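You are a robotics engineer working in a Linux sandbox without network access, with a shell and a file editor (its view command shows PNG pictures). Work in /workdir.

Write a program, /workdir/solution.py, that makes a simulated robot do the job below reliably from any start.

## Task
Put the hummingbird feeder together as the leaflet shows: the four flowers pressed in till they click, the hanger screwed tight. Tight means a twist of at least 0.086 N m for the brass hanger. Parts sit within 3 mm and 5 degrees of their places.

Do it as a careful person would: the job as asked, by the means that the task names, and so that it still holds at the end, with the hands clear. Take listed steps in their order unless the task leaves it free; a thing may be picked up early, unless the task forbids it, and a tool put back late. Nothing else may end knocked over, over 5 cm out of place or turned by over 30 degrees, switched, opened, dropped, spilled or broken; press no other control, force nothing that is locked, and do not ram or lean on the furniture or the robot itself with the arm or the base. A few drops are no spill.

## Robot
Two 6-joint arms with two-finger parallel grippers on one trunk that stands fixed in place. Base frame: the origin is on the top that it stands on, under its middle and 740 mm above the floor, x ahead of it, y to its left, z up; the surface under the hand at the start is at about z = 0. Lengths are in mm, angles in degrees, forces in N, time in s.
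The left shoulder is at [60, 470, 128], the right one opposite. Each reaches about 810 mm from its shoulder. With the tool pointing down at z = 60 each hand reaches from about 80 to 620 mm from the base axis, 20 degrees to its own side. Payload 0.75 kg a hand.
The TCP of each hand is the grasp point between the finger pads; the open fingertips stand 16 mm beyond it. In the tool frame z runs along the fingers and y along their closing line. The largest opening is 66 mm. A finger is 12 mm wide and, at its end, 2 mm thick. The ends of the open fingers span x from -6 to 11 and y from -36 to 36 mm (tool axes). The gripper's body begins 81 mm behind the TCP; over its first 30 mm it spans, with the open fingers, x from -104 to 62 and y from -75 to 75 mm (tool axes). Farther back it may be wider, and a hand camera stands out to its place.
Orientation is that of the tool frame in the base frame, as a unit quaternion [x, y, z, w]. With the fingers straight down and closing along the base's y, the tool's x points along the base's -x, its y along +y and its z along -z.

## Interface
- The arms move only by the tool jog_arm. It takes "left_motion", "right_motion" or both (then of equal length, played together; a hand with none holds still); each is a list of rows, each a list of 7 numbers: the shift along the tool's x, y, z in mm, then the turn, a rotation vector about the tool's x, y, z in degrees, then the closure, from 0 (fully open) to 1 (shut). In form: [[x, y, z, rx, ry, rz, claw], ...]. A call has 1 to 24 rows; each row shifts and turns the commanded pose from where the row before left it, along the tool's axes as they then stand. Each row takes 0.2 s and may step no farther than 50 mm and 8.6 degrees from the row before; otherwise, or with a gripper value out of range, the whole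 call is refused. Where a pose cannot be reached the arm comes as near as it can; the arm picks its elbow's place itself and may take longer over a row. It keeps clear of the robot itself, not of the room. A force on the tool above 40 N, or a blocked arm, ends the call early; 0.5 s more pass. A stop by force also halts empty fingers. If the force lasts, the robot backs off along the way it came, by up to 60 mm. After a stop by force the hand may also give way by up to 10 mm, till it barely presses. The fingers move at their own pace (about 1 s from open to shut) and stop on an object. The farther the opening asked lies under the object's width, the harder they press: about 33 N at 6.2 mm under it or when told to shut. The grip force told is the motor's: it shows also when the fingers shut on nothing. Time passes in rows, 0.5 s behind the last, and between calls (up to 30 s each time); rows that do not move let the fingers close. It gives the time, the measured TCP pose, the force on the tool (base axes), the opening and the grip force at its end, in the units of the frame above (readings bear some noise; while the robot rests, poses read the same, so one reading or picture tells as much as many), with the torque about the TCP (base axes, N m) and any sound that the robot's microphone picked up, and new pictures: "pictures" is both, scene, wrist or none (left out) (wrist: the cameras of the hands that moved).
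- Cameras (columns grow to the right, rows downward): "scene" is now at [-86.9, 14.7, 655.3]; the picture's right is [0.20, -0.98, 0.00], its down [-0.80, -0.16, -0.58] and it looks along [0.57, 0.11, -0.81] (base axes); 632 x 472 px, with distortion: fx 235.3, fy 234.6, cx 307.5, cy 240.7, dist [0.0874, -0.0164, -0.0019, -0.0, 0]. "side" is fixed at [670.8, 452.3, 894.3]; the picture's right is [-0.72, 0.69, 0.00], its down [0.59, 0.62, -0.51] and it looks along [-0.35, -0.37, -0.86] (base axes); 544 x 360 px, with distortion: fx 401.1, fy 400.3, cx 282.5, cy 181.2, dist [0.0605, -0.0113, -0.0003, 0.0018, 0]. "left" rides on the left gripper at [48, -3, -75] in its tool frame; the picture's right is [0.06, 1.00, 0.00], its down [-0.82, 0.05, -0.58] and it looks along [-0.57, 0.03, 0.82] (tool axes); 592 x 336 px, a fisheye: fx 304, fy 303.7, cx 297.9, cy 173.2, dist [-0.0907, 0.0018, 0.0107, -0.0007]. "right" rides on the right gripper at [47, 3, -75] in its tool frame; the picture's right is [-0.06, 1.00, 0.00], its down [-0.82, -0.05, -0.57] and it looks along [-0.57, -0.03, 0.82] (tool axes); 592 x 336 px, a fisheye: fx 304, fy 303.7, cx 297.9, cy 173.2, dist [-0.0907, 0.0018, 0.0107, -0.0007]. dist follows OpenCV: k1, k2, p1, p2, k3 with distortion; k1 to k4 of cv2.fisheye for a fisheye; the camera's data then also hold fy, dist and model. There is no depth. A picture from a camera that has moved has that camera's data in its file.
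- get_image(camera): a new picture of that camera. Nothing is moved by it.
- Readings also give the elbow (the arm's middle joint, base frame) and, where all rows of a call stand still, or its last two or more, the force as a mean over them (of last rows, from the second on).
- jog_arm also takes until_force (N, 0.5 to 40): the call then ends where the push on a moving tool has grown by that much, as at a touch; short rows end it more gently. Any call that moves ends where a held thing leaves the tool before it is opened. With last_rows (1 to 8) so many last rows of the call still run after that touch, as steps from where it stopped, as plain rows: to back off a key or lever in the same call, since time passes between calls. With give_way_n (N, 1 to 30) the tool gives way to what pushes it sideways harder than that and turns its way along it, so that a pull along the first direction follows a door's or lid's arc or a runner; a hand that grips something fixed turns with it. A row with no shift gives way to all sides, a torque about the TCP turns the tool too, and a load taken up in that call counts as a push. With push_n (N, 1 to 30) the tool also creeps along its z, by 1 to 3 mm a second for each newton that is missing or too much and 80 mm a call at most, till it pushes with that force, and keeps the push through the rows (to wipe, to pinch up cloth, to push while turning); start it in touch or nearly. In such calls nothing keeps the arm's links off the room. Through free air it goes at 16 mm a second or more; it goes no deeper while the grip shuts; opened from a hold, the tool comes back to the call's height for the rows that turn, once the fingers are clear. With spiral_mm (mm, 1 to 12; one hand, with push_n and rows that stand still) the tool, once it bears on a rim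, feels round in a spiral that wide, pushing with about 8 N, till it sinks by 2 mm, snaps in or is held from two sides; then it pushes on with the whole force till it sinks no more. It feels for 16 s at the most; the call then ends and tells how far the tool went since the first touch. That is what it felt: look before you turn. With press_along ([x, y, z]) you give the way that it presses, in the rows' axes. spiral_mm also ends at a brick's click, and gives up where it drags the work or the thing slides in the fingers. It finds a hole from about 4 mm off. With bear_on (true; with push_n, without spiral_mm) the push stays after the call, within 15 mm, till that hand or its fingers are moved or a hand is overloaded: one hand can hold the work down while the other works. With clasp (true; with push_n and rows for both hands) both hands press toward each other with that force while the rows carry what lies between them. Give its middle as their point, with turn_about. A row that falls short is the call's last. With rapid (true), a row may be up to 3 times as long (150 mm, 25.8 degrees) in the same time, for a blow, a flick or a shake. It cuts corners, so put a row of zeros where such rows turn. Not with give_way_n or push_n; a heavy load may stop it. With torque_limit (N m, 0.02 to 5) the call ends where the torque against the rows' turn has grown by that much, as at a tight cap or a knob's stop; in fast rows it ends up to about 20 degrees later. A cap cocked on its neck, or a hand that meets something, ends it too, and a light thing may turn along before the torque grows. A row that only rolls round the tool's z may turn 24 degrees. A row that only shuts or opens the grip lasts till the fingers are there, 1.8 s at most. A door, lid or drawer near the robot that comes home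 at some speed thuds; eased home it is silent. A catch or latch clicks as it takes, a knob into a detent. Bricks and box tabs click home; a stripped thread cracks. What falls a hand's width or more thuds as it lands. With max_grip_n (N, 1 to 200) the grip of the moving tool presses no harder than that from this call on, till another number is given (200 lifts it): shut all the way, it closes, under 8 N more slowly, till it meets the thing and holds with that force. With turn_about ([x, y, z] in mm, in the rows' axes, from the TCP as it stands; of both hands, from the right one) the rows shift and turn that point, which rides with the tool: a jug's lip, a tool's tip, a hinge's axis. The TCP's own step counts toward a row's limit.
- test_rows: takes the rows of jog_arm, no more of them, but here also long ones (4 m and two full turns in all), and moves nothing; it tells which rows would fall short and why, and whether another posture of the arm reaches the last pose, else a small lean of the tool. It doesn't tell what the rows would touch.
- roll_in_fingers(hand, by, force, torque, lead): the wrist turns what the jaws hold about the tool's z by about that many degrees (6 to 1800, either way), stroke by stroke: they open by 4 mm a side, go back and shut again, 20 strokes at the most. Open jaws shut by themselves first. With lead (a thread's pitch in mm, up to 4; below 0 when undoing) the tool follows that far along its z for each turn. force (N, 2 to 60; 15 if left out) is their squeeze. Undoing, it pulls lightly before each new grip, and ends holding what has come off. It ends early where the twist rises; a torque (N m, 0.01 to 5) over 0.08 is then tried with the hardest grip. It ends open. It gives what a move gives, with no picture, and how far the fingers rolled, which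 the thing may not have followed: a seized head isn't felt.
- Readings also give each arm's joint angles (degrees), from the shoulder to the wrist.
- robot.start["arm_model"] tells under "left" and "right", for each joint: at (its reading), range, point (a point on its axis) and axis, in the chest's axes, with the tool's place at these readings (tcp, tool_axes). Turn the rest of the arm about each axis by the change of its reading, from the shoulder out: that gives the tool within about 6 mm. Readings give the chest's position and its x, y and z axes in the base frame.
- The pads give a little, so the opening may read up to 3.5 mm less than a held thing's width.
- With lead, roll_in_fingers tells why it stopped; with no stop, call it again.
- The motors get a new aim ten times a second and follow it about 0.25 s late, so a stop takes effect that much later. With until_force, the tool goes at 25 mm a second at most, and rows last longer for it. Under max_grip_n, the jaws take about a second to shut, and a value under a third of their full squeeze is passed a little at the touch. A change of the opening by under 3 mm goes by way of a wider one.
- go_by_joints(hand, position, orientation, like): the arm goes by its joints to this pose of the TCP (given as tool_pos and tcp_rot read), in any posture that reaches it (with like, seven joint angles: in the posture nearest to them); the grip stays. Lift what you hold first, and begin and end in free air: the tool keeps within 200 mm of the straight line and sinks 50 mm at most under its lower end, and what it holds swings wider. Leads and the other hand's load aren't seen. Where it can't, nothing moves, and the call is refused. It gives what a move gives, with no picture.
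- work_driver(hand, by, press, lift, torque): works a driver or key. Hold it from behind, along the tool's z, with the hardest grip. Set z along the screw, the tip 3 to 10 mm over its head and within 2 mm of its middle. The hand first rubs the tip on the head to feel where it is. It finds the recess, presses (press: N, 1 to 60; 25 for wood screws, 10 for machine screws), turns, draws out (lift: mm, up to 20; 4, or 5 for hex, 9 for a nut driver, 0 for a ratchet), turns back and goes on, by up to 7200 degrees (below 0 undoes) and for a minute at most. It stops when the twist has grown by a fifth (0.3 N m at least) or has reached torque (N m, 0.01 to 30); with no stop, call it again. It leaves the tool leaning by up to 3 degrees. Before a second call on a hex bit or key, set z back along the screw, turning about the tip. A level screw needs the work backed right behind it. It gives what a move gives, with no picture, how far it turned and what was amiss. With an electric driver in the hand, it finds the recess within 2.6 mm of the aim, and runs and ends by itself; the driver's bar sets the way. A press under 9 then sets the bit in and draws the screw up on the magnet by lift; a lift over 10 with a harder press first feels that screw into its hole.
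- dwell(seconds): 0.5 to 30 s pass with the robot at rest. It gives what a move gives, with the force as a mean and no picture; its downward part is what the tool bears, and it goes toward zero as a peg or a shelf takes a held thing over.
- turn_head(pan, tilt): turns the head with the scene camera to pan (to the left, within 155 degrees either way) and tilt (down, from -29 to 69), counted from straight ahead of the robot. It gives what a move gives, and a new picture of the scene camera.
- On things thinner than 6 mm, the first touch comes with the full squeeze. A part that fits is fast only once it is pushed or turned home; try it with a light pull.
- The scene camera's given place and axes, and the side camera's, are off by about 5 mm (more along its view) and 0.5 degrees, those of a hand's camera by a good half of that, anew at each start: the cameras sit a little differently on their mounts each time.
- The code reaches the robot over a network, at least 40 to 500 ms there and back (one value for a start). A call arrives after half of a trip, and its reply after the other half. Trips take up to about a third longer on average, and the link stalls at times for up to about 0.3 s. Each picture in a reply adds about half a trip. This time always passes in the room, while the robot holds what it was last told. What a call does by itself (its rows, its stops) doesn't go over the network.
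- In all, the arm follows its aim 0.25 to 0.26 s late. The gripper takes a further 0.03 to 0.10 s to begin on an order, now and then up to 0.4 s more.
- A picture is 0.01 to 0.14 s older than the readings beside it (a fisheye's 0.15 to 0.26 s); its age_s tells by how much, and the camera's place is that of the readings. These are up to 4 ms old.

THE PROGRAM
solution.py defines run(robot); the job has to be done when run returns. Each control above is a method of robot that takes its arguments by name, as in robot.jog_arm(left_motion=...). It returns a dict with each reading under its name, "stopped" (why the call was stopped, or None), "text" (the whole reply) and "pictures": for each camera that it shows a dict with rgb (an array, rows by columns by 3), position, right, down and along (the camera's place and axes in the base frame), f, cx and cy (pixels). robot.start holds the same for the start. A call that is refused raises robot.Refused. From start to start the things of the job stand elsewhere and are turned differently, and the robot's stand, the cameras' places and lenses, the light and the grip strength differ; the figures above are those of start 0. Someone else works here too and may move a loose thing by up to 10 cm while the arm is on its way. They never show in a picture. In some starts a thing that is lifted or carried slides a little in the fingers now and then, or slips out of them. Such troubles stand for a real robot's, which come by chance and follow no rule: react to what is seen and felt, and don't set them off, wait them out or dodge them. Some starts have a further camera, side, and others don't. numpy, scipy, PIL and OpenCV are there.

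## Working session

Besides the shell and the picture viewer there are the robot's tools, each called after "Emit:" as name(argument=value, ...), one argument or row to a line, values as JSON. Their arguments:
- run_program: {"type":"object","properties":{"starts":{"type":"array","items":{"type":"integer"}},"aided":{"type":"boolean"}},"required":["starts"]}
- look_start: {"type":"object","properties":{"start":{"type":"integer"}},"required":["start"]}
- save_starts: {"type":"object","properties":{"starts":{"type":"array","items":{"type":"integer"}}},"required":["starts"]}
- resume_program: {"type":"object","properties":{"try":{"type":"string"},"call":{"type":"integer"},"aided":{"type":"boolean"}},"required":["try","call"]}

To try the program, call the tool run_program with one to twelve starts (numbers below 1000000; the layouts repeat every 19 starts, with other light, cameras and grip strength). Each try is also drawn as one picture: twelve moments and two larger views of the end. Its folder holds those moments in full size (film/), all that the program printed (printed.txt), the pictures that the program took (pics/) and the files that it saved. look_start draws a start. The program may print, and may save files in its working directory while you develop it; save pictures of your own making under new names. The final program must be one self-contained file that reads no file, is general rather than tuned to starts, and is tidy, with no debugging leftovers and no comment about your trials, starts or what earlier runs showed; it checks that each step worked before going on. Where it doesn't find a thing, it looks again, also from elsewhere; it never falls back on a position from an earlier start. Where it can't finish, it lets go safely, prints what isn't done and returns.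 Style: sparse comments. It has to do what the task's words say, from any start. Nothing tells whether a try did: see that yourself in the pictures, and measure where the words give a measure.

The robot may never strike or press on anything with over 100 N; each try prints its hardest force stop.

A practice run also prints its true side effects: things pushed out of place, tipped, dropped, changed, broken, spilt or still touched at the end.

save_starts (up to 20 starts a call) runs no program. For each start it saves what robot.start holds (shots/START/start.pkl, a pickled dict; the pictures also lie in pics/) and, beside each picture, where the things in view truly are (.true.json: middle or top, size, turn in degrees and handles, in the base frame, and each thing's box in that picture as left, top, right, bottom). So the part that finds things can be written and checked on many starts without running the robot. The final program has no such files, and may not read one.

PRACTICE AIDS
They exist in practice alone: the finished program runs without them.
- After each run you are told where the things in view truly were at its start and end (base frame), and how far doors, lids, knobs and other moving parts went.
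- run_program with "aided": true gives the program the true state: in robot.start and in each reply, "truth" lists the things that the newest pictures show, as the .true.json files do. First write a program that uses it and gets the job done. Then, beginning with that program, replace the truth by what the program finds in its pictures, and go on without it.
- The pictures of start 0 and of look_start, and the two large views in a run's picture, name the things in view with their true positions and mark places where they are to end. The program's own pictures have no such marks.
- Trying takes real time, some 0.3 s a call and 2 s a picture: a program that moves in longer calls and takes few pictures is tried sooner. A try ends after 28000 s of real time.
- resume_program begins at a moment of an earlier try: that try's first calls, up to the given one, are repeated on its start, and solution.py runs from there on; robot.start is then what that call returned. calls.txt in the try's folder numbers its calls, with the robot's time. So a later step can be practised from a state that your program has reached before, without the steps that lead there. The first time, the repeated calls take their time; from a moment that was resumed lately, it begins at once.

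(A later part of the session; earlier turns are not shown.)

```bash
cd /workdir; cat src/e_room.py src/f_plan.py
```

```text
# ---------------------------------------------------------------- the table

CELL = 3.0
XS, YS = np.arange(-30, 1000, CELL), np.arange(-780, 780, CELL)


def from_above(view, image, z):
    return view.sample(image, view.project(lattice(XS, YS, z)).reshape(len(XS), len(YS), 2))


def square(size):
    return np.ones((int(size / CELL),) * 2, np.uint8)


def pressure(gaps, margin):
    return (excess(margin, gaps) ** 2).sum(axis=-1)


class Room:
    """What stands where, and how the hands can move among it."""

    def __init__(self, arms):
        self.arms = arms
        self.loose, self.feeder = [], []
        self.board = self.table = self.tall = None
        self.fixtures = [(0, 0, 45, 900)] + [(*arm.chain.shoulder[:2], *size) for arm in arms for size in ((105, 30), (65, 175))]

    @property
    def things(self):
        return self.feeder + self.loose

    def partner(self, arm):
        return self.arms[1 - self.arms.index(arm)]

    def place(self, thing, pose):
        """Notes a thing's new pose; the parts of the feeder move as one."""
        change = pose * thing.pose.inv()
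        for part in self.feeder if thing in self.feeder else []:
            part.pose = change * part.pose
        thing.pose = pose

    def chart(self, view):
        """Finds the table top, and takes wide stretches that are not plain table (the leaflet, the wall) as tall."""
        shades = np.log(cv2.GaussianBlur(view.rgb, (0, 0), 1) + 0.1 * view.light)
        slope = np.hypot(*np.gradient(shades, axis=(0, 1))).max(axis=2)
        usual = np.median(view.sample(slope, view.project(lattice(range(120, 480, 10), range(-300, 300, 10), 0))))
        labels = ndimage.label(cv2.morphologyEx(np.uint8(slope < max(3 * usual, 0.015)), cv2.MORPH_OPEN, disc(7)))[0]
        plain = np.uint8(labels == 1 + np.argmax(np.bincount(labels.ravel())[1:])) * np.uint8(255)
        outline = cv2.convexHull(cv2.findNonZero(from_above(view, plain, 0)))
        self.table = cv2.fillConvexPoly(np.zeros((len(XS), len(YS)), np.uint8), outline, 1)
        other = from_above(view, ~plain & ~view.hidden, 0) > 127
        for thing in self.things:
            other &= np.hypot(XS[:, None] - thing.pose.p[0], YS - thing.pose.p[1]) > thing.kind.radius
        tall = cv2.erode(cv2.morphologyEx(np.uint8(other), cv2.MORPH_OPEN, square(270)), disc(5))
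        tall[XS < 400] = 0
        self.tall = np.minimum(cv2.distanceTransform(1 - tall, cv2.DIST_L2, 5) * CELL, 500)

    def find_board(self, view):
        wood = np.uint8(from_above(view, view.mask('wood'), BOARD_TOP) > 127) & self.table & (self.tall > 0)
        wood = cv2.morphologyEx(cv2.morphologyEx(wood, cv2.MORPH_CLOSE, disc(7)), cv2.MORPH_OPEN, disc(17))
        outlines = cv2.findContours(wood, cv2.RETR_EXTERNAL, cv2.CHAIN_APPROX_SIMPLE)[0]
        for outline in sorted(outlines, key=cv2.contourArea):
            corners = np.array([XS[0], YS[0]]) + CELL * cv2.boxPoints(cv2.minAreaRect(outline))[:, ::-1]
            sides = np.array(sorted(np.diff(corners[:3], axis=0), key=norm, reverse=True))
            if abs(norm(sides) - 2 * BOARD_HALF).max() < 45:
                self.board = upright([*corners.mean(axis=0), 0], heading(sides[0]))
                self.refit_board(view)

    def refit_board(self, view):
        found = fit([view], BOARD, self.board, slack=(8, 8, 0.3), tilt=0.2, spin=3)
        if found.good(0.5, 60):
            self.board = upright(found.pose.p * LEVEL, found.pose.yaw)

    def from_tall(self, points):
        if self.tall is None:
            return np.full(points.shape[:-1], 500.0)
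        cells = (points[..., 1::-1] - [YS[0], XS[0]]) / CELL
        return View.sample(self.tall, cells.reshape(-1, *cells.shape[-2:]), outside=500).reshape(points.shape[:-1])

    def from_board(self, points):
        if self.board is None:
            return np.full(points.shape[:-1], 500.0)
        outside = abs(self.board.inv()(points)[..., :2]) - BOARD_HALF
        return norm(excess(outside)) + np.minimum(outside.max(axis=-1), 0)

    def leads(self, view, kind):
        """Points toward which the view shows a patch like that kind's, the clearest first."""
        inner, outer = kind.footprint
        ticks = np.arange(-int(outer / CELL) - 8, int(outer / CELL) + 9) * CELL
        r = np.hypot(ticks, ticks[:, None])
        core, guard = (r >= inner) & (r <= outer), (r > outer + 10) & (r < outer + 22)
        colour = from_above(view, view.mask(kind.shape.colour) & ~view.hidden, kind.marks[0])
        score = cv2.filter2D(np.float32(colour) / 255, -1, core / core.sum() - guard / guard.sum())
        score *= self.table & (self.tall > 0) & (XS[:, None] < 700)
        points = []
        while score.max() > 0.15 and len(points) < 9:
            i, j = np.unravel_index(np.argmax(score), score.shape)
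            points.append(np.array([XS[i], YS[j], kind.marks[0]]))
            score[np.hypot(XS[:, None] - XS[i], YS - YS[j]) < outer + 12] = 0
        return points

    def isolate(self, view, thing):
        """The view without whatever might be taken for that thing or might hide it."""
        others = [other for other in self.things if other is not thing and other not in self.feeder[:2]]
        colour = thing.kind.shape.colour
        return view.without([(other.kind.shape, other.pose) for other in others if colour in ('red', other.kind.shape.colour)])

    def unexplained(self, view, colour, margin):
        pieces = [(shape, thing.pose) for thing in self.things for shape in (thing.kind.shape, thing.kind.shape.inset)]
        return view.without([(shape, pose) for shape, pose in pieces if shape and shape.colour == colour], margin)

    def gaps(self, poses, outline, ignore=None):
        """For each pose of this outline of balls: its gap to the table, then to each thing in the room."""
        points, radii = np.float32(poses(outline[:, :3])), outline[:, 3]
        x, y, z = np.moveaxis(points, -1, 0)

        def gap(level, top):
            return (np.maximum(level, z - top) - radii).min(axis=-1)

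        gaps = [gap(-np.inf, 0), gap(self.from_tall(points) - 8, 290), gap(self.from_board(points), BOARD_TOP)]
        gaps += [gap(np.hypot(x - cx, y - cy) - r, top) for cx, cy, r, top in self.fixtures]
        for thing in self.things:
            if thing is not ignore and not (ignore in self.feeder and thing in self.feeder):
                discs = [(r, *thing.pose(height * UP)) for r, height in thing.kind.outline]
                slant = norm(thing.pose.axis[:2])
                gaps.append(np.min([gap(np.hypot(x - cx, y - cy) - r, cz + r * slant) for r, cx, cy, cz in discs], axis=0))
        return np.stack(gaps, axis=-1)

    def gap_to_partner(self, arm, poses, outline):
        other = self.partner(arm)
        hand, (_, _, joints) = other.balls(), other.chain.frames(other.q + other.bias)
        body = np.vstack([np.c_[other.pose(hand[:, :3]), hand[:, 3]], balls(rod(joints[2], joints[3], 8), 45)])
        if other.held:
            body = np.vstack([body - [0, 0, sinking, 0] for sinking in (0, 20, 40)])
        distance, nearest = cKDTree(body[:, :3]).query(poses(outline[:, :3]))
        return (distance - body[nearest, 3] - outline[:, 3]).min(axis=-1)[..., None]

    def travel(self, arm, goal):
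        """Goes up, across and down; no higher than needed, so that what slips does not fall far."""
        chain, outline = arm.chain, arm.balls()
        start, end = arm.q + arm.bias, chain.joints(goal)
        if not chain.allows(end - arm.bias):
            raise Setback(f'the {arm.side} arm cannot reach')
        ends = chain.pose(np.array([start, end]))
        all_known = len(self.things) == 1 + sum(kind.count for kind in STEPS)
        floor = 25 if arm.held and all_known else 115
        routes = []
        for height in range(0, 331, 22):
            tops = chain.joints(chain.within_reach(ends.shifted(excess(height, ends.p[:, 2:]) * UP)), np.array([start[5], end[5]]))
            poses = chain.pose(np.vstack([np.linspace(*tops, 16), np.linspace(start, tops[0], 4), np.linspace(end, tops[1], 4)]))
            gaps = np.c_[self.gaps(poses, outline, arm.held), self.gap_to_partner(arm, poses, outline)]
            across, legs, given = gaps[:16].min(axis=0), gaps[16:].min(axis=0), gaps[[16, 20]].min(axis=0)
            cost = height + pressure(across[:1], floor) + pressure(across[1:], 28) + 10 * pressure(legs, np.minimum(given, 15))
            if chain.allows(tops - arm.bias).all() and (np.minimum(across, legs + 3) > np.minimum(given - 2, 0)).all():
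                routes.append((cost, [top for top, q in zip(tops, (start, end)) if abs(top - q).max() > 0.1] + [end]))
        if not routes:
            raise Setback(f'no clear way for the {arm.side} arm')
        arm.follow(np.array(min(routes, key=lambda route: route[0])[1]))

    def face(self, arm, point, distance, lean, yaw=0):
        """Brings the hand's camera to look at the point, as nearly from that side as there is room."""
        yaws, leans, farther = combinations(np.arange(-90, 91, 15), np.arange(-30, 56, 5), [0, 35, 70])
        R = hand_turn(heading(point - arm.chain.shoulder) + yaws, leans)
        hands = Pose(point - apply(R, arm.mount.p + np.outer(distance + farther, SIGHT)), R)
        gaps = np.c_[self.gaps(hands, arm.balls(), arm.held), self.gap_to_partner(arm, hands, arm.balls())]
        sight = balls(arm.mount.p + np.outer(np.linspace(0, distance - 35, 12), SIGHT), 0)
        cost = (arm.chain.strain(hands) + ((leans - lean) / 8) ** 2 + ((yaws - yaw) / 25) ** 2 + (farther / 30) ** 2
                + pressure(gaps[:, :1], 110) / 50 + pressure(gaps[:, 1:], 40) / 50
                + pressure(self.gap_to_partner(arm, hands, sight), 20) / 20)
        cost[(gaps.min(axis=1) < 8) | (gaps[:, -1] < 25)] = np.inf
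        if np.isinf(cost.min()):
            raise Setback(f'the {arm.side} hand has no room to look')
        self.travel(arm, hands[np.argmin(cost)])

    def park(self, *arms):
        """The hand that is farther from the feeder leaves first."""
        for arm in sorted(arms, key=lambda arm: -sum(norm(arm.pose.p - part.pose.p) for part in self.feeder)):
            if abs(arm.q + arm.bias - arm.chain.joints(arm.home)).max() > 8:
                self.travel(arm, arm.home)
            if not arm.in_step:
                arm.go_home_by_joints()


class Finder:
    """Keeps the room up to date: the head camera gives leads, and a hand's camera follows them up."""

    def __init__(self, robot, room):
        self.robot, self.room = robot, room
        self.calibration = Calibration(room.arms)
        self.hints = []
        self.basin_seen = False

    def missing(self, kinds):
        if BASIN in kinds:
            return [] if self.basin_seen else [BASIN]
        return [kind for kind in kinds if sum(thing.kind is kind for thing in self.room.things) < kind.count]

    def forget(self, thing):
        if thing in self.room.feeder:
            self.basin_seen, self.room.feeder[0].place = False, None
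        else:
            self.room.loose.remove(thing)
        self.hints.append((thing.kind, thing.pose.p * LEVEL + 15 * UP))

    def survey(self, needed, groups=([BASIN], [COVER], [CUP], [FLOWER, HANGER])):
        room = self.room
        room.park(*room.arms)
        view = View(self.robot.turn_head(pan=0, tilt=55)['pictures']['scene']).without_robot()
        room.chart(view)
        if room.board is None:
            room.find_board(view)
        for thing in room.feeder[:1] + room.loose:
            if not any(arm.held is thing for arm in room.arms) and not self.still_there(view, thing):
                self.forget(thing)
        hints, self.hints = self.hints, []
        for kinds in groups:
            for point in self.places_to_look(view, kinds, [point for kind, point in hints if kind in kinds], needed):
                if not self.missing(kinds):
                    break
                self.inspect(point, kinds)
            if not self.basin_seen:
                raise Setback('the basin is not to be seen')

    def still_there(self, view, thing):
        marks = view.project(thing.pose(np.outer(thing.kind.marks, UP)))
        return any(norm(view.project(point) - marks).min() < 8 for point in self.room.leads(view, thing.kind))

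    def places_to_look(self, view, kinds, hints, needed):
        room, colour = self.room, kinds[0].shape.colour
        for point in room.leads(view if BASIN in kinds else room.unexplained(view, colour, 5), kinds[-1]):
            if BASIN in kinds or room.unexplained(view, colour, 6).shows(view.project([point]))[0]:
                yield point
        yield from hints
        if room.board is not None and HANGER in kinds:
            yield from room.board([[-55, 0, 30], [55, 0, 30]])
        for point in sorted(lattice(range(150, 601, 150), range(-450, 451, 150), 15), key=lambda p: norm(p - 300 * EX)):
            if BASIN not in kinds and (needed not in kinds or any(thing.kind is needed for thing in room.loose)):
                break
            if room.from_tall(point[None])[0] > 0 and room.gaps(Pose(point), balls(20 * UP, 0))[3:8].min() > 20:
                yield point

    def supports(self, point):
        """The heights of what a part seen toward that point might rest on."""
        room = self.room
        outside = room.from_board(point[None])[0]
        heights = [0] * bool(outside > -40) + [BOARD_TOP] * bool(outside < 50)
        if len(room.feeder) > 1 and norm(point - room.feeder[0].pose.p) < 140:
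            heights += [FLOWER.mouth] + [HANGER.seat + 2] * (room.feeder[-1].kind is CUP)
        return heights

    def inspect(self, point, kinds):
        room, colour = self.room, kinds[0].shape.colour
        arm = min(room.arms, key=lambda arm: norm(point - arm.chain.shoulder) + 1000 * bool(arm.held))
        room.face(arm, point, 290 if BASIN in kinds else 240, 30 if BASIN in kinds else 10)
        view = arm.look()
        if room.from_board(point[None])[0] < 80:
            room.refit_board(view)
        while self.missing(kinds):
            rest = view if BASIN in kinds else room.unexplained(view, colour, 3)
            spots = [spot for spot in room.leads(rest, self.missing(kinds)[-1]) if norm(spot - point) < 120]
            sightings = (recognise(rest, self.missing(kinds), spot, self.supports(spot)) for spot in spots[:4])
            kind, found = next(filter(None, sightings), (None, None))
            if kind is None:
                break
            if kind is not BASIN:
                room.loose.append(Thing(kind, found.pose))
            elif not room.feeder:
                room.feeder.append(Thing(kind, upright(found.pose.p * LEVEL, found.pose.yaw)))
            self.basin_seen |= kind is BASIN
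            self.register(room.feeder[0] if kind is BASIN else room.loose[-1], [(arm, view, found)])

    def register(self, thing, sights):
        """Takes a thing's pose from (arm, view, fit) triples; True if they also served to calibrate the arms."""
        for _, _, found in sights:
            spin = (found.pose.inv() * thing.pose).yaw
            found.pose = found.pose * upright([0, 0, 0], spin - wrap(spin, thing.kind.period))
        pose = sights[0][2].pose
        on_table = thing.kind is BASIN or thing.kind is COVER and pose.p[2] < 8 and pose.tilt < 4
        used = on_table and self.calibration.add(thing, sights)
        if on_table:
            pose = self.calibration.pose(thing.place) if used else upright(pose.p * LEVEL, pose.yaw)
        self.room.place(thing, pose)
        return used

    def calibrate(self):
        """Each hand looks at its own fingers, then both look at the basin together from several sides."""
        room = self.room
        room.park(*room.arms)
        for arm in room.arms:
            arm.find_fingers()
        room.feeder, self.basin_seen, self.calibration = [], False, Calibration(room.arms)
        self.survey(None, [[BASIN]])
        basin = room.feeder[0]
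        for yaw, lean in ((0, 30), (-35, 35), (35, 25)):
            for arm in room.arms:
                room.face(arm, basin.pose(20 * UP), 290, lean, yaw)
            views = [(arm, arm.look()) for arm in room.arms]
            sights = [(arm, view, turned_right(view, BASIN, locate(view, basin, 120, tilt=8))) for arm, view in views]
            if not all(found.good(0.6, 100) for _, _, found in sights) or not self.register(basin, sights):
                raise Setback('the views of the basin do not agree')


# ---------------------------------------------------------------- planning

REGRASP = 16


def hand_on(grip, pose, R):
    """The hand, turned by R, that has the part at this pose in that grip."""
    return Pose(pose(grip.height * UP) - R @ np.array(grip.pinch, float), R)


def stance(pose):
    return 0 if pose.tilt < 20 else 180 if pose.tilt > 160 else pose.tilt


class Planner:
    """Chooses the arm, the hold and, where no hold suits both ends, a place on the table to regrasp at."""

    def __init__(self, room):
        self.room = room
        self.daring = 0
        self.random = np.random.default_rng(0)

    def ways(self, thing, pose, placing=False, back=60):
        """By arm and hold: the cost of the easiest hand that has the thing at this pose, and that hand."""
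        kind, tilt = thing.kind, stance(pose)
        if tilt % 180:
            yaws, tilts = heading(pose.axis) + np.array([180, 0]), np.array([tilt, -tilt])
        else:
            yaws, tilts = pose.yaw + np.arange(0, 360, 15), np.full(24, tilt)
        leans = wrap(np.array([[lean] for _, lean in kind.holds]) + tilts)
        R = hand_turn(yaws, leans)
        hands = Pose([hand_on(grip, pose, turns).p for (grip, _), turns in zip(kind.holds, R)], R)
        chains = [arm.chain for arm in self.room.arms]
        costs = np.array([(chain.strain(hands) + chain.strain(hands.backed(back))) / 2 for chain in chains])
        costs += np.where(abs(leans) < 60, (leans / 14) ** 2, np.inf) + self.daring * self.random.random(costs.shape)
        for grip in kind.grips:
            rows = np.array([[other is grip] for other, _ in kind.holds])
            if grip.yaw is not None and not placing:
                costs[:, rows & (abs(wrap(yaws - heading(pose.R[:, 1]) + 90 - grip.yaw, 180)) > 14)] = np.inf
            rows = rows & np.isfinite(costs).any(axis=0)
            if rows.any():
                gaps = self.room.gaps(hands[rows], hand_balls(grip.opening, grip.width), thing)
                costs[:, rows] += np.where((gaps[:, 0] > -1.5) & (gaps[:, 1:].min(axis=1) > 0),
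                                           12 * np.exp(-excess(gaps[:, 1:]) / 5).sum(axis=1) + grip.cost, np.inf)
        return costs.min(axis=2), hands[np.arange(len(leans)), costs.argmin(axis=2)]

    def free_spots(self, thing):
        """A few well spread places with room for the thing and a leaning hand."""
        spots = lattice(range(190, 480, 20), range(-340, 341, 20), 0)
        gaps = self.room.gaps(Pose(spots), balls(-100 * UP, thing.kind.radius), thing)[:, 1:].min(axis=1)
        score = np.where(gaps > 25, np.minimum(gaps, 110) - 0.1 * norm(spots - thing.pose.p), -np.inf)
        for _ in range(5):
            if np.isfinite(score.max()):
                spot = spots[np.argmax(score)]
                score[norm(spots - spot) < 130] = -np.inf
                yield spot

    def stages(self, thing):
        """Poses to let go of it in, each with the costs of putting it there and of taking it up again."""
        kind = thing.kind
        for spot in self.free_spots(thing):
            for tilt in (tilt for tilt in kind.tilts if tilt < 180):
                for yaw in range(0, 360, 30) if tilt else [0]:
                    again = self.ways(thing, kind.resting(spot, tilt, yaw), placing=True)[0]
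                    # A part that rests on its side also settles there when let go a little beyond level.
                    for release in (tilt, 100) if 0 < tilt < 90 else [tilt]:
                        pose = kind.resting(spot, release, yaw)
                        yield (pose, *self.ways(thing, pose, placing=True), again + 20 * (kind is FLOWER and not tilt))

    def plan(self, thing, seats, start, regrasp=False):
        """The cheapest (arm, hold), given their costs at the start; then the next pose, its hand, and whether it is a seat."""
        kind = thing.kind
        too_steep = np.where([abs(lean) > kind.max_lean for _, lean in kind.holds], np.inf, 0)
        targets = []
        for seat in seats:
            costs, hands = self.ways(thing, seat, placing=True, back=kind.mouth - kind.seat + 35)
            targets.append((seat, costs + too_steep, hands))
        onward = np.array([costs for _, costs, _ in targets])
        if regrasp or (start + onward).min() > REGRASP:
            stages = list(self.stages(thing))
            targets += [stage[:3] for stage in stages]
            direct, put, take = onward, *(np.reshape([stage[k] for stage in stages], (-1, *start.shape)) for k in (1, 3))
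            for _ in range(3):
                rest = REGRASP + (take + onward.min(axis=0)).min(axis=(1, 2), initial=np.inf)
                onward = np.concatenate([direct, put + rest[:, None, None]])
            onward[:len(seats)] += 1000 * regrasp
        total = start + onward
        if np.isinf(total.min()):
            raise Setback(f'no way to handle the {kind.name}')
        target, arm, hold = np.unravel_index(np.argmin(total), total.shape)
        return arm, hold, targets[target][0], targets[target][2][arm, hold], target < len(seats)

    def basin_spot(self, basin):
        """The free place for the basin that both arms reach best, and how far it and the present one fall short."""
        spots = np.vstack([lattice(range(140, 480, 10), range(-250, 251, 10), 0), basin.pose.p * LEVEL])
        gaps = self.room.gaps(Pose(spots), balls(-200 * UP, BASIN.radius), basin)[:, 1:].min(axis=1)
        left, right = (norm((spots - arm.chain.shoulder) * LEVEL) for arm in self.room.arms)
        lack = excess(right, 505) + 0.7 * excess(left, 525) + 2 * excess(215, norm(spots))
        best = np.argmin(np.where(gaps > 12, lack + 0.3 * excess(35, gaps) + 0.05 * (left + right), np.inf))
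        return spots[best], lack[best], lack[-1]
```

```bash
cd /workdir; cat exp/logger.py; cat mk.sh build.sh; cat sub.py; wc -l mock.py
```

```text
import pickle, time, traceback
CLOCK_LIMIT = 1500


class Logged:
    def __init__(s, robot, out=None):
        s.robot, s.start, s.Refused, s.log, s.pics, s.arms, s.last = robot, robot.start, robot.Refused, [], [], [], robot.start
        s.out, s.depth, s.seen, s.keep = out or open('notes.txt', 'w'), 0, [], out is None

    def __getattr__(s, name):
        def call(**k):
            if s.last.get('clock', 0) > CLOCK_LIMIT: raise TimeoutError('clock')
            r = getattr(s.robot, name)(**k)
            if 'left_tool_pos' in r:
                s.last = {a: b for a, b in r.items() if a not in ('pictures', 'text')}
                s.log.append(dict(call=name, args=k, r=s.last, aim={a.side: a.aim.copy() for a in s.arms}, play={a.side: a.play.copy() for a in s.arms}, trim={a.side: a.trim.copy() for a in s.arms}))
                extra = [l for l in r['text'].split('\n') if l and not l.startswith(('left_', 'right_', 'clock', 'chest', 'head pan', 'left joints allow', 'right joints allow', 'truth'))]
                if extra and name != 'turn_head': s.say('>>', ' | '.join(extra)[:400])
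            else:
                s.log.append(dict(call=name, args=k))
            for h, p in (r.get('pictures') or {}).items():
                pic = {a: b for a, b in p.items() if a != 'rgb'}
                pic['jpg'] = cv2.imencode('.jpg', p['rgb'][..., ::-1], [cv2.IMWRITE_JPEG_QUALITY, 96, cv2.IMWRITE_JPEG_SAMPLING_FACTOR, 0x111111])[1]
                p['n'] = len(s.pics)
                s.pics.append(dict(h=h, pic=pic, truth=r.get('truth'), r=s.last, n=len(s.log), bias={a.side: a.bias.copy() for a in s.arms}, mount={a.side: a.mount.__dict__ for a in s.arms}, fits=[]))
            if r.get('truth'): s.seen = r['truth']
            return r
        return call

    def say(s, *a):
        with np.printoptions(precision=1, suppress=True, linewidth=200):
            print('[%d %.0fs p%d]' % (len(s.log), s.last.get('clock', 0), len(s.pics) - 1) + ' ' * s.depth, *[text(x) for x in a], file=s.out, flush=True)

    def save(s, name='log.pkl'):
        pickle.dump(dict(log=s.log, pics=s.pics, start={a: b for a, b in s.start.items() if a != 'pictures'}), open(name, 'wb'))


def text(x):
    if isinstance(x, (float, np.floating)): return '%.2f' % x
    if isinstance(x, Arm): return x.side
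    if isinstance(x, Kind): return x.name
    if isinstance(x, Thing): return x.kind.name.split()[-1] + text(x.pose)
    if isinstance(x, Pose): return '<%d poses>' % len(x) if x.p.ndim > 1 else '<%.1f %.1f %.1f y%.0f t%.1f>' % (*x.p, x.yaw, x.tilt)
    if isinstance(x, Fit): return 'fit%s %.2f/%d' % (text(x.pose), x.share, x.count)
    if isinstance(x, Grip): return 'grip%.0f' % x.height
    if isinstance(x, View): return 'p%s' % x.n
    if isinstance(x, (list, tuple)): return '(' + ' '.join(text(y) for y in x) + ')'
    if isinstance(x, np.ndarray) and x.size > 8: return '..'
    return str(x)


LOG = [None]


def trace(owner, name, before=True, after=None):
    orig = owner[name] if isinstance(owner, dict) else getattr(owner, name)
    skip = 0 if isinstance(owner, dict) else 1 - (owner is Arm)
    def wrapper(*a, **k):
        L = LOG[0]
        if before: L.say(name, *a[skip:])
        L.depth += 1
        try:
            r = orig(*a, **k)
        except Setback as e:
            if not hasattr(e, 'told'): e.told = L.say('SETBACK', str(e))
            raise
        finally:
            L.depth -= 1
        if after: L.say(name, '->', *after(r, *a))
        return r
    if isinstance(owner, dict): owner[name] = wrapper
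    else: setattr(owner, name, wrapper)


def note_fit(view, kind, found):
    if view.n is not None: LOG[0].pics[view.n]['fits'].append((kind.name.split()[-1] if found.shape is not COVER_ON_BASIN else 'feeder', found.pose.__dict__, view.pose.__dict__, found.share, found.count))
    return view, kind, found


def true(thing):
    near = [t for t in LOG[0].seen if thing.kind.name.split()[-1] == t['name'].split()[-1]]
    if not near: return ''
    t = min(near, key=lambda t: norm(np.array(t['centre']) - thing.pose(thing.kind.shape.middle)))
    return 'true', np.array(t['centre']), t['yaw'], t['tilt'], t['foot_top_z'], 'err', thing.pose(thing.kind.shape.middle) - t['centre']


_view_init = View.__init__
def view_init(s, picture):
    _view_init(s, picture); s.n = picture.get('n')
View.__init__ = view_init
for _n in 'advance grasp close_on lift set_down let_go recover put_aside lower_and_let_go mount enter line_up accept resume_screwing screw stroke'.split():
    if hasattr(Job, _n): trace(Job, _n)
trace(Job, 'check_hold', False, lambda r, s, arm, view: (*note_fit(view, arm.held.kind, r), 'in hand', arm.in_hand, 'w', arm.width))
trace(Job, 'measure', False, lambda r, s, arm, thing, anchor: (thing, anchor, 'rel', anchor.pose.inv() * thing.pose, true(thing), true(anchor)))
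trace(Planner, 'plan', False, lambda r, s, thing, *a: (r[0], thing.kind.holds[r[1]], *r[2:]))
trace(Planner, 'basin_spot', False, lambda r, *a: r)
for _n in 'survey inspect forget calibrate'.split(): trace(Finder, _n)
trace(Finder, 'register', False, lambda r, s, thing, sights: (thing, true(thing), *([a.bias for a in s.room.arms] if thing.kind in (BASIN, COVER) else [])))
trace(Calibration, 'solve', False, lambda r, s: (r,))
trace(Room, 'find_board', False, lambda r, s, view: ('board', s.board))
trace(Room, 'travel', False, lambda r, s, arm, goal: (arm, goal, 'err', goal.error_to(arm.pose) * [1, 1, 1, 57.3, 57.3, 57.3], arm.q))
trace(Arm, 'line', False, lambda r, s, goal, *a: (s, goal, 'err', goal.error_to(s.pose) * [1, 1, 1, 57.3, 57.3, 57.3], 'F', np.array(LOG[0].last[s.side + '_wrist_force'])))
trace(Arm, 'nudge', False, lambda r, s, point, shift: (s, shift, s.pose(s.in_hand.p) - point - shift))
trace(Arm, 'dip', False, lambda r, s, point, depth: (s, depth, s.pose(s.in_hand.p) - point, 'F', np.array(LOG[0].last[s.side + '_wrist_force'])))
trace(Arm, 'press', False, lambda r, s, force: (s, force, s.pose, 'F', np.array(LOG[0].last[s.side + '_wrist_force']), s.heard))
trace(Arm, 'open', False, lambda r, s, width: (s, width, s.width))
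trace(Arm, 'find_fingers', False, lambda r, s: (s, s.mount.p - s.told_mount.p))
trace(globals(), 'locate', False, lambda r, view, thing, *a: note_fit(view, thing.kind, r))
trace(globals(), 'recognise', False, lambda r, view, kinds, point, supports: (point, note_fit(view, *r) if r else None))
_send = Arm.send
def send(s, aims, wait=2):
    _send(s, aims, wait)
    if s.grip is HANGER.grips[0] and not s.held and s.opening == 0 and len(aims): LOG[0].say('tw', s.q[5], s.twist, s.pose.p, 'F', np.array(LOG[0].last[s.side + '_wrist_force']), s.width)
Arm.send = send


def run(robot, out=None):
    robot = LOG[0] = Logged(robot, out)
    job = Job(robot)
    robot.arms = job.arms
    try:
        job.run()
    except Exception:
        robot.say(traceback.format_exc())
        print(traceback.format_exc()[-200:])
    if out is None: robot.save()
    return job
#!/bin/bash
# mk.sh slip shoves starts... : two mock processes, output in v/mock_a.txt, v/mock_b.txt
export OMP_NUM_THREADS=1 OPENBLAS_NUM_THREADS=1; s=$1; h=$2; shift 2; a=(); b=(); i=0
for n in "$@"; do if (( i++ % 2 )); then b+=($n); else a+=($n); fi; done
python3 -u mock.py $s $h ${a[@]} > v/mock_a.txt 2>&1 &
sleep 1; python3 -u mock.py $s $h ${b[@]} > v/mock_b.txt 2>&1; wait
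#!/bin/bash
# usage: build.sh [extra files]
cat src/[a-z]_*.py "$@" > solution.py; python3 -m py_compile solution.py && wc -l solution.py
def sub(f,a,b,n=1):
    f=f if '/' in f or '.' in f else [g for g in __import__('glob').glob('/workdir/src/%s_*.py'%f)][0]
    s=open(f).read(); assert s.count(a)>=1,(f,a); assert n==0 or s.count(a)==n,(f,a,s.count(a)); open(f,'w').write(s.replace(a,b))
def between(f,a,b,new):
    f=[g for g in __import__('glob').glob('/workdir/src/%s_*.py'%f)][0]
    s=open(f).read(); assert s.count(a)==1,(f,a,s.count(a)); i=s.index(a); j=s.index(b,i+1) if b else len(s); open(f,'w').write(s[:i]+new+s[j:])
142 mock.py
```

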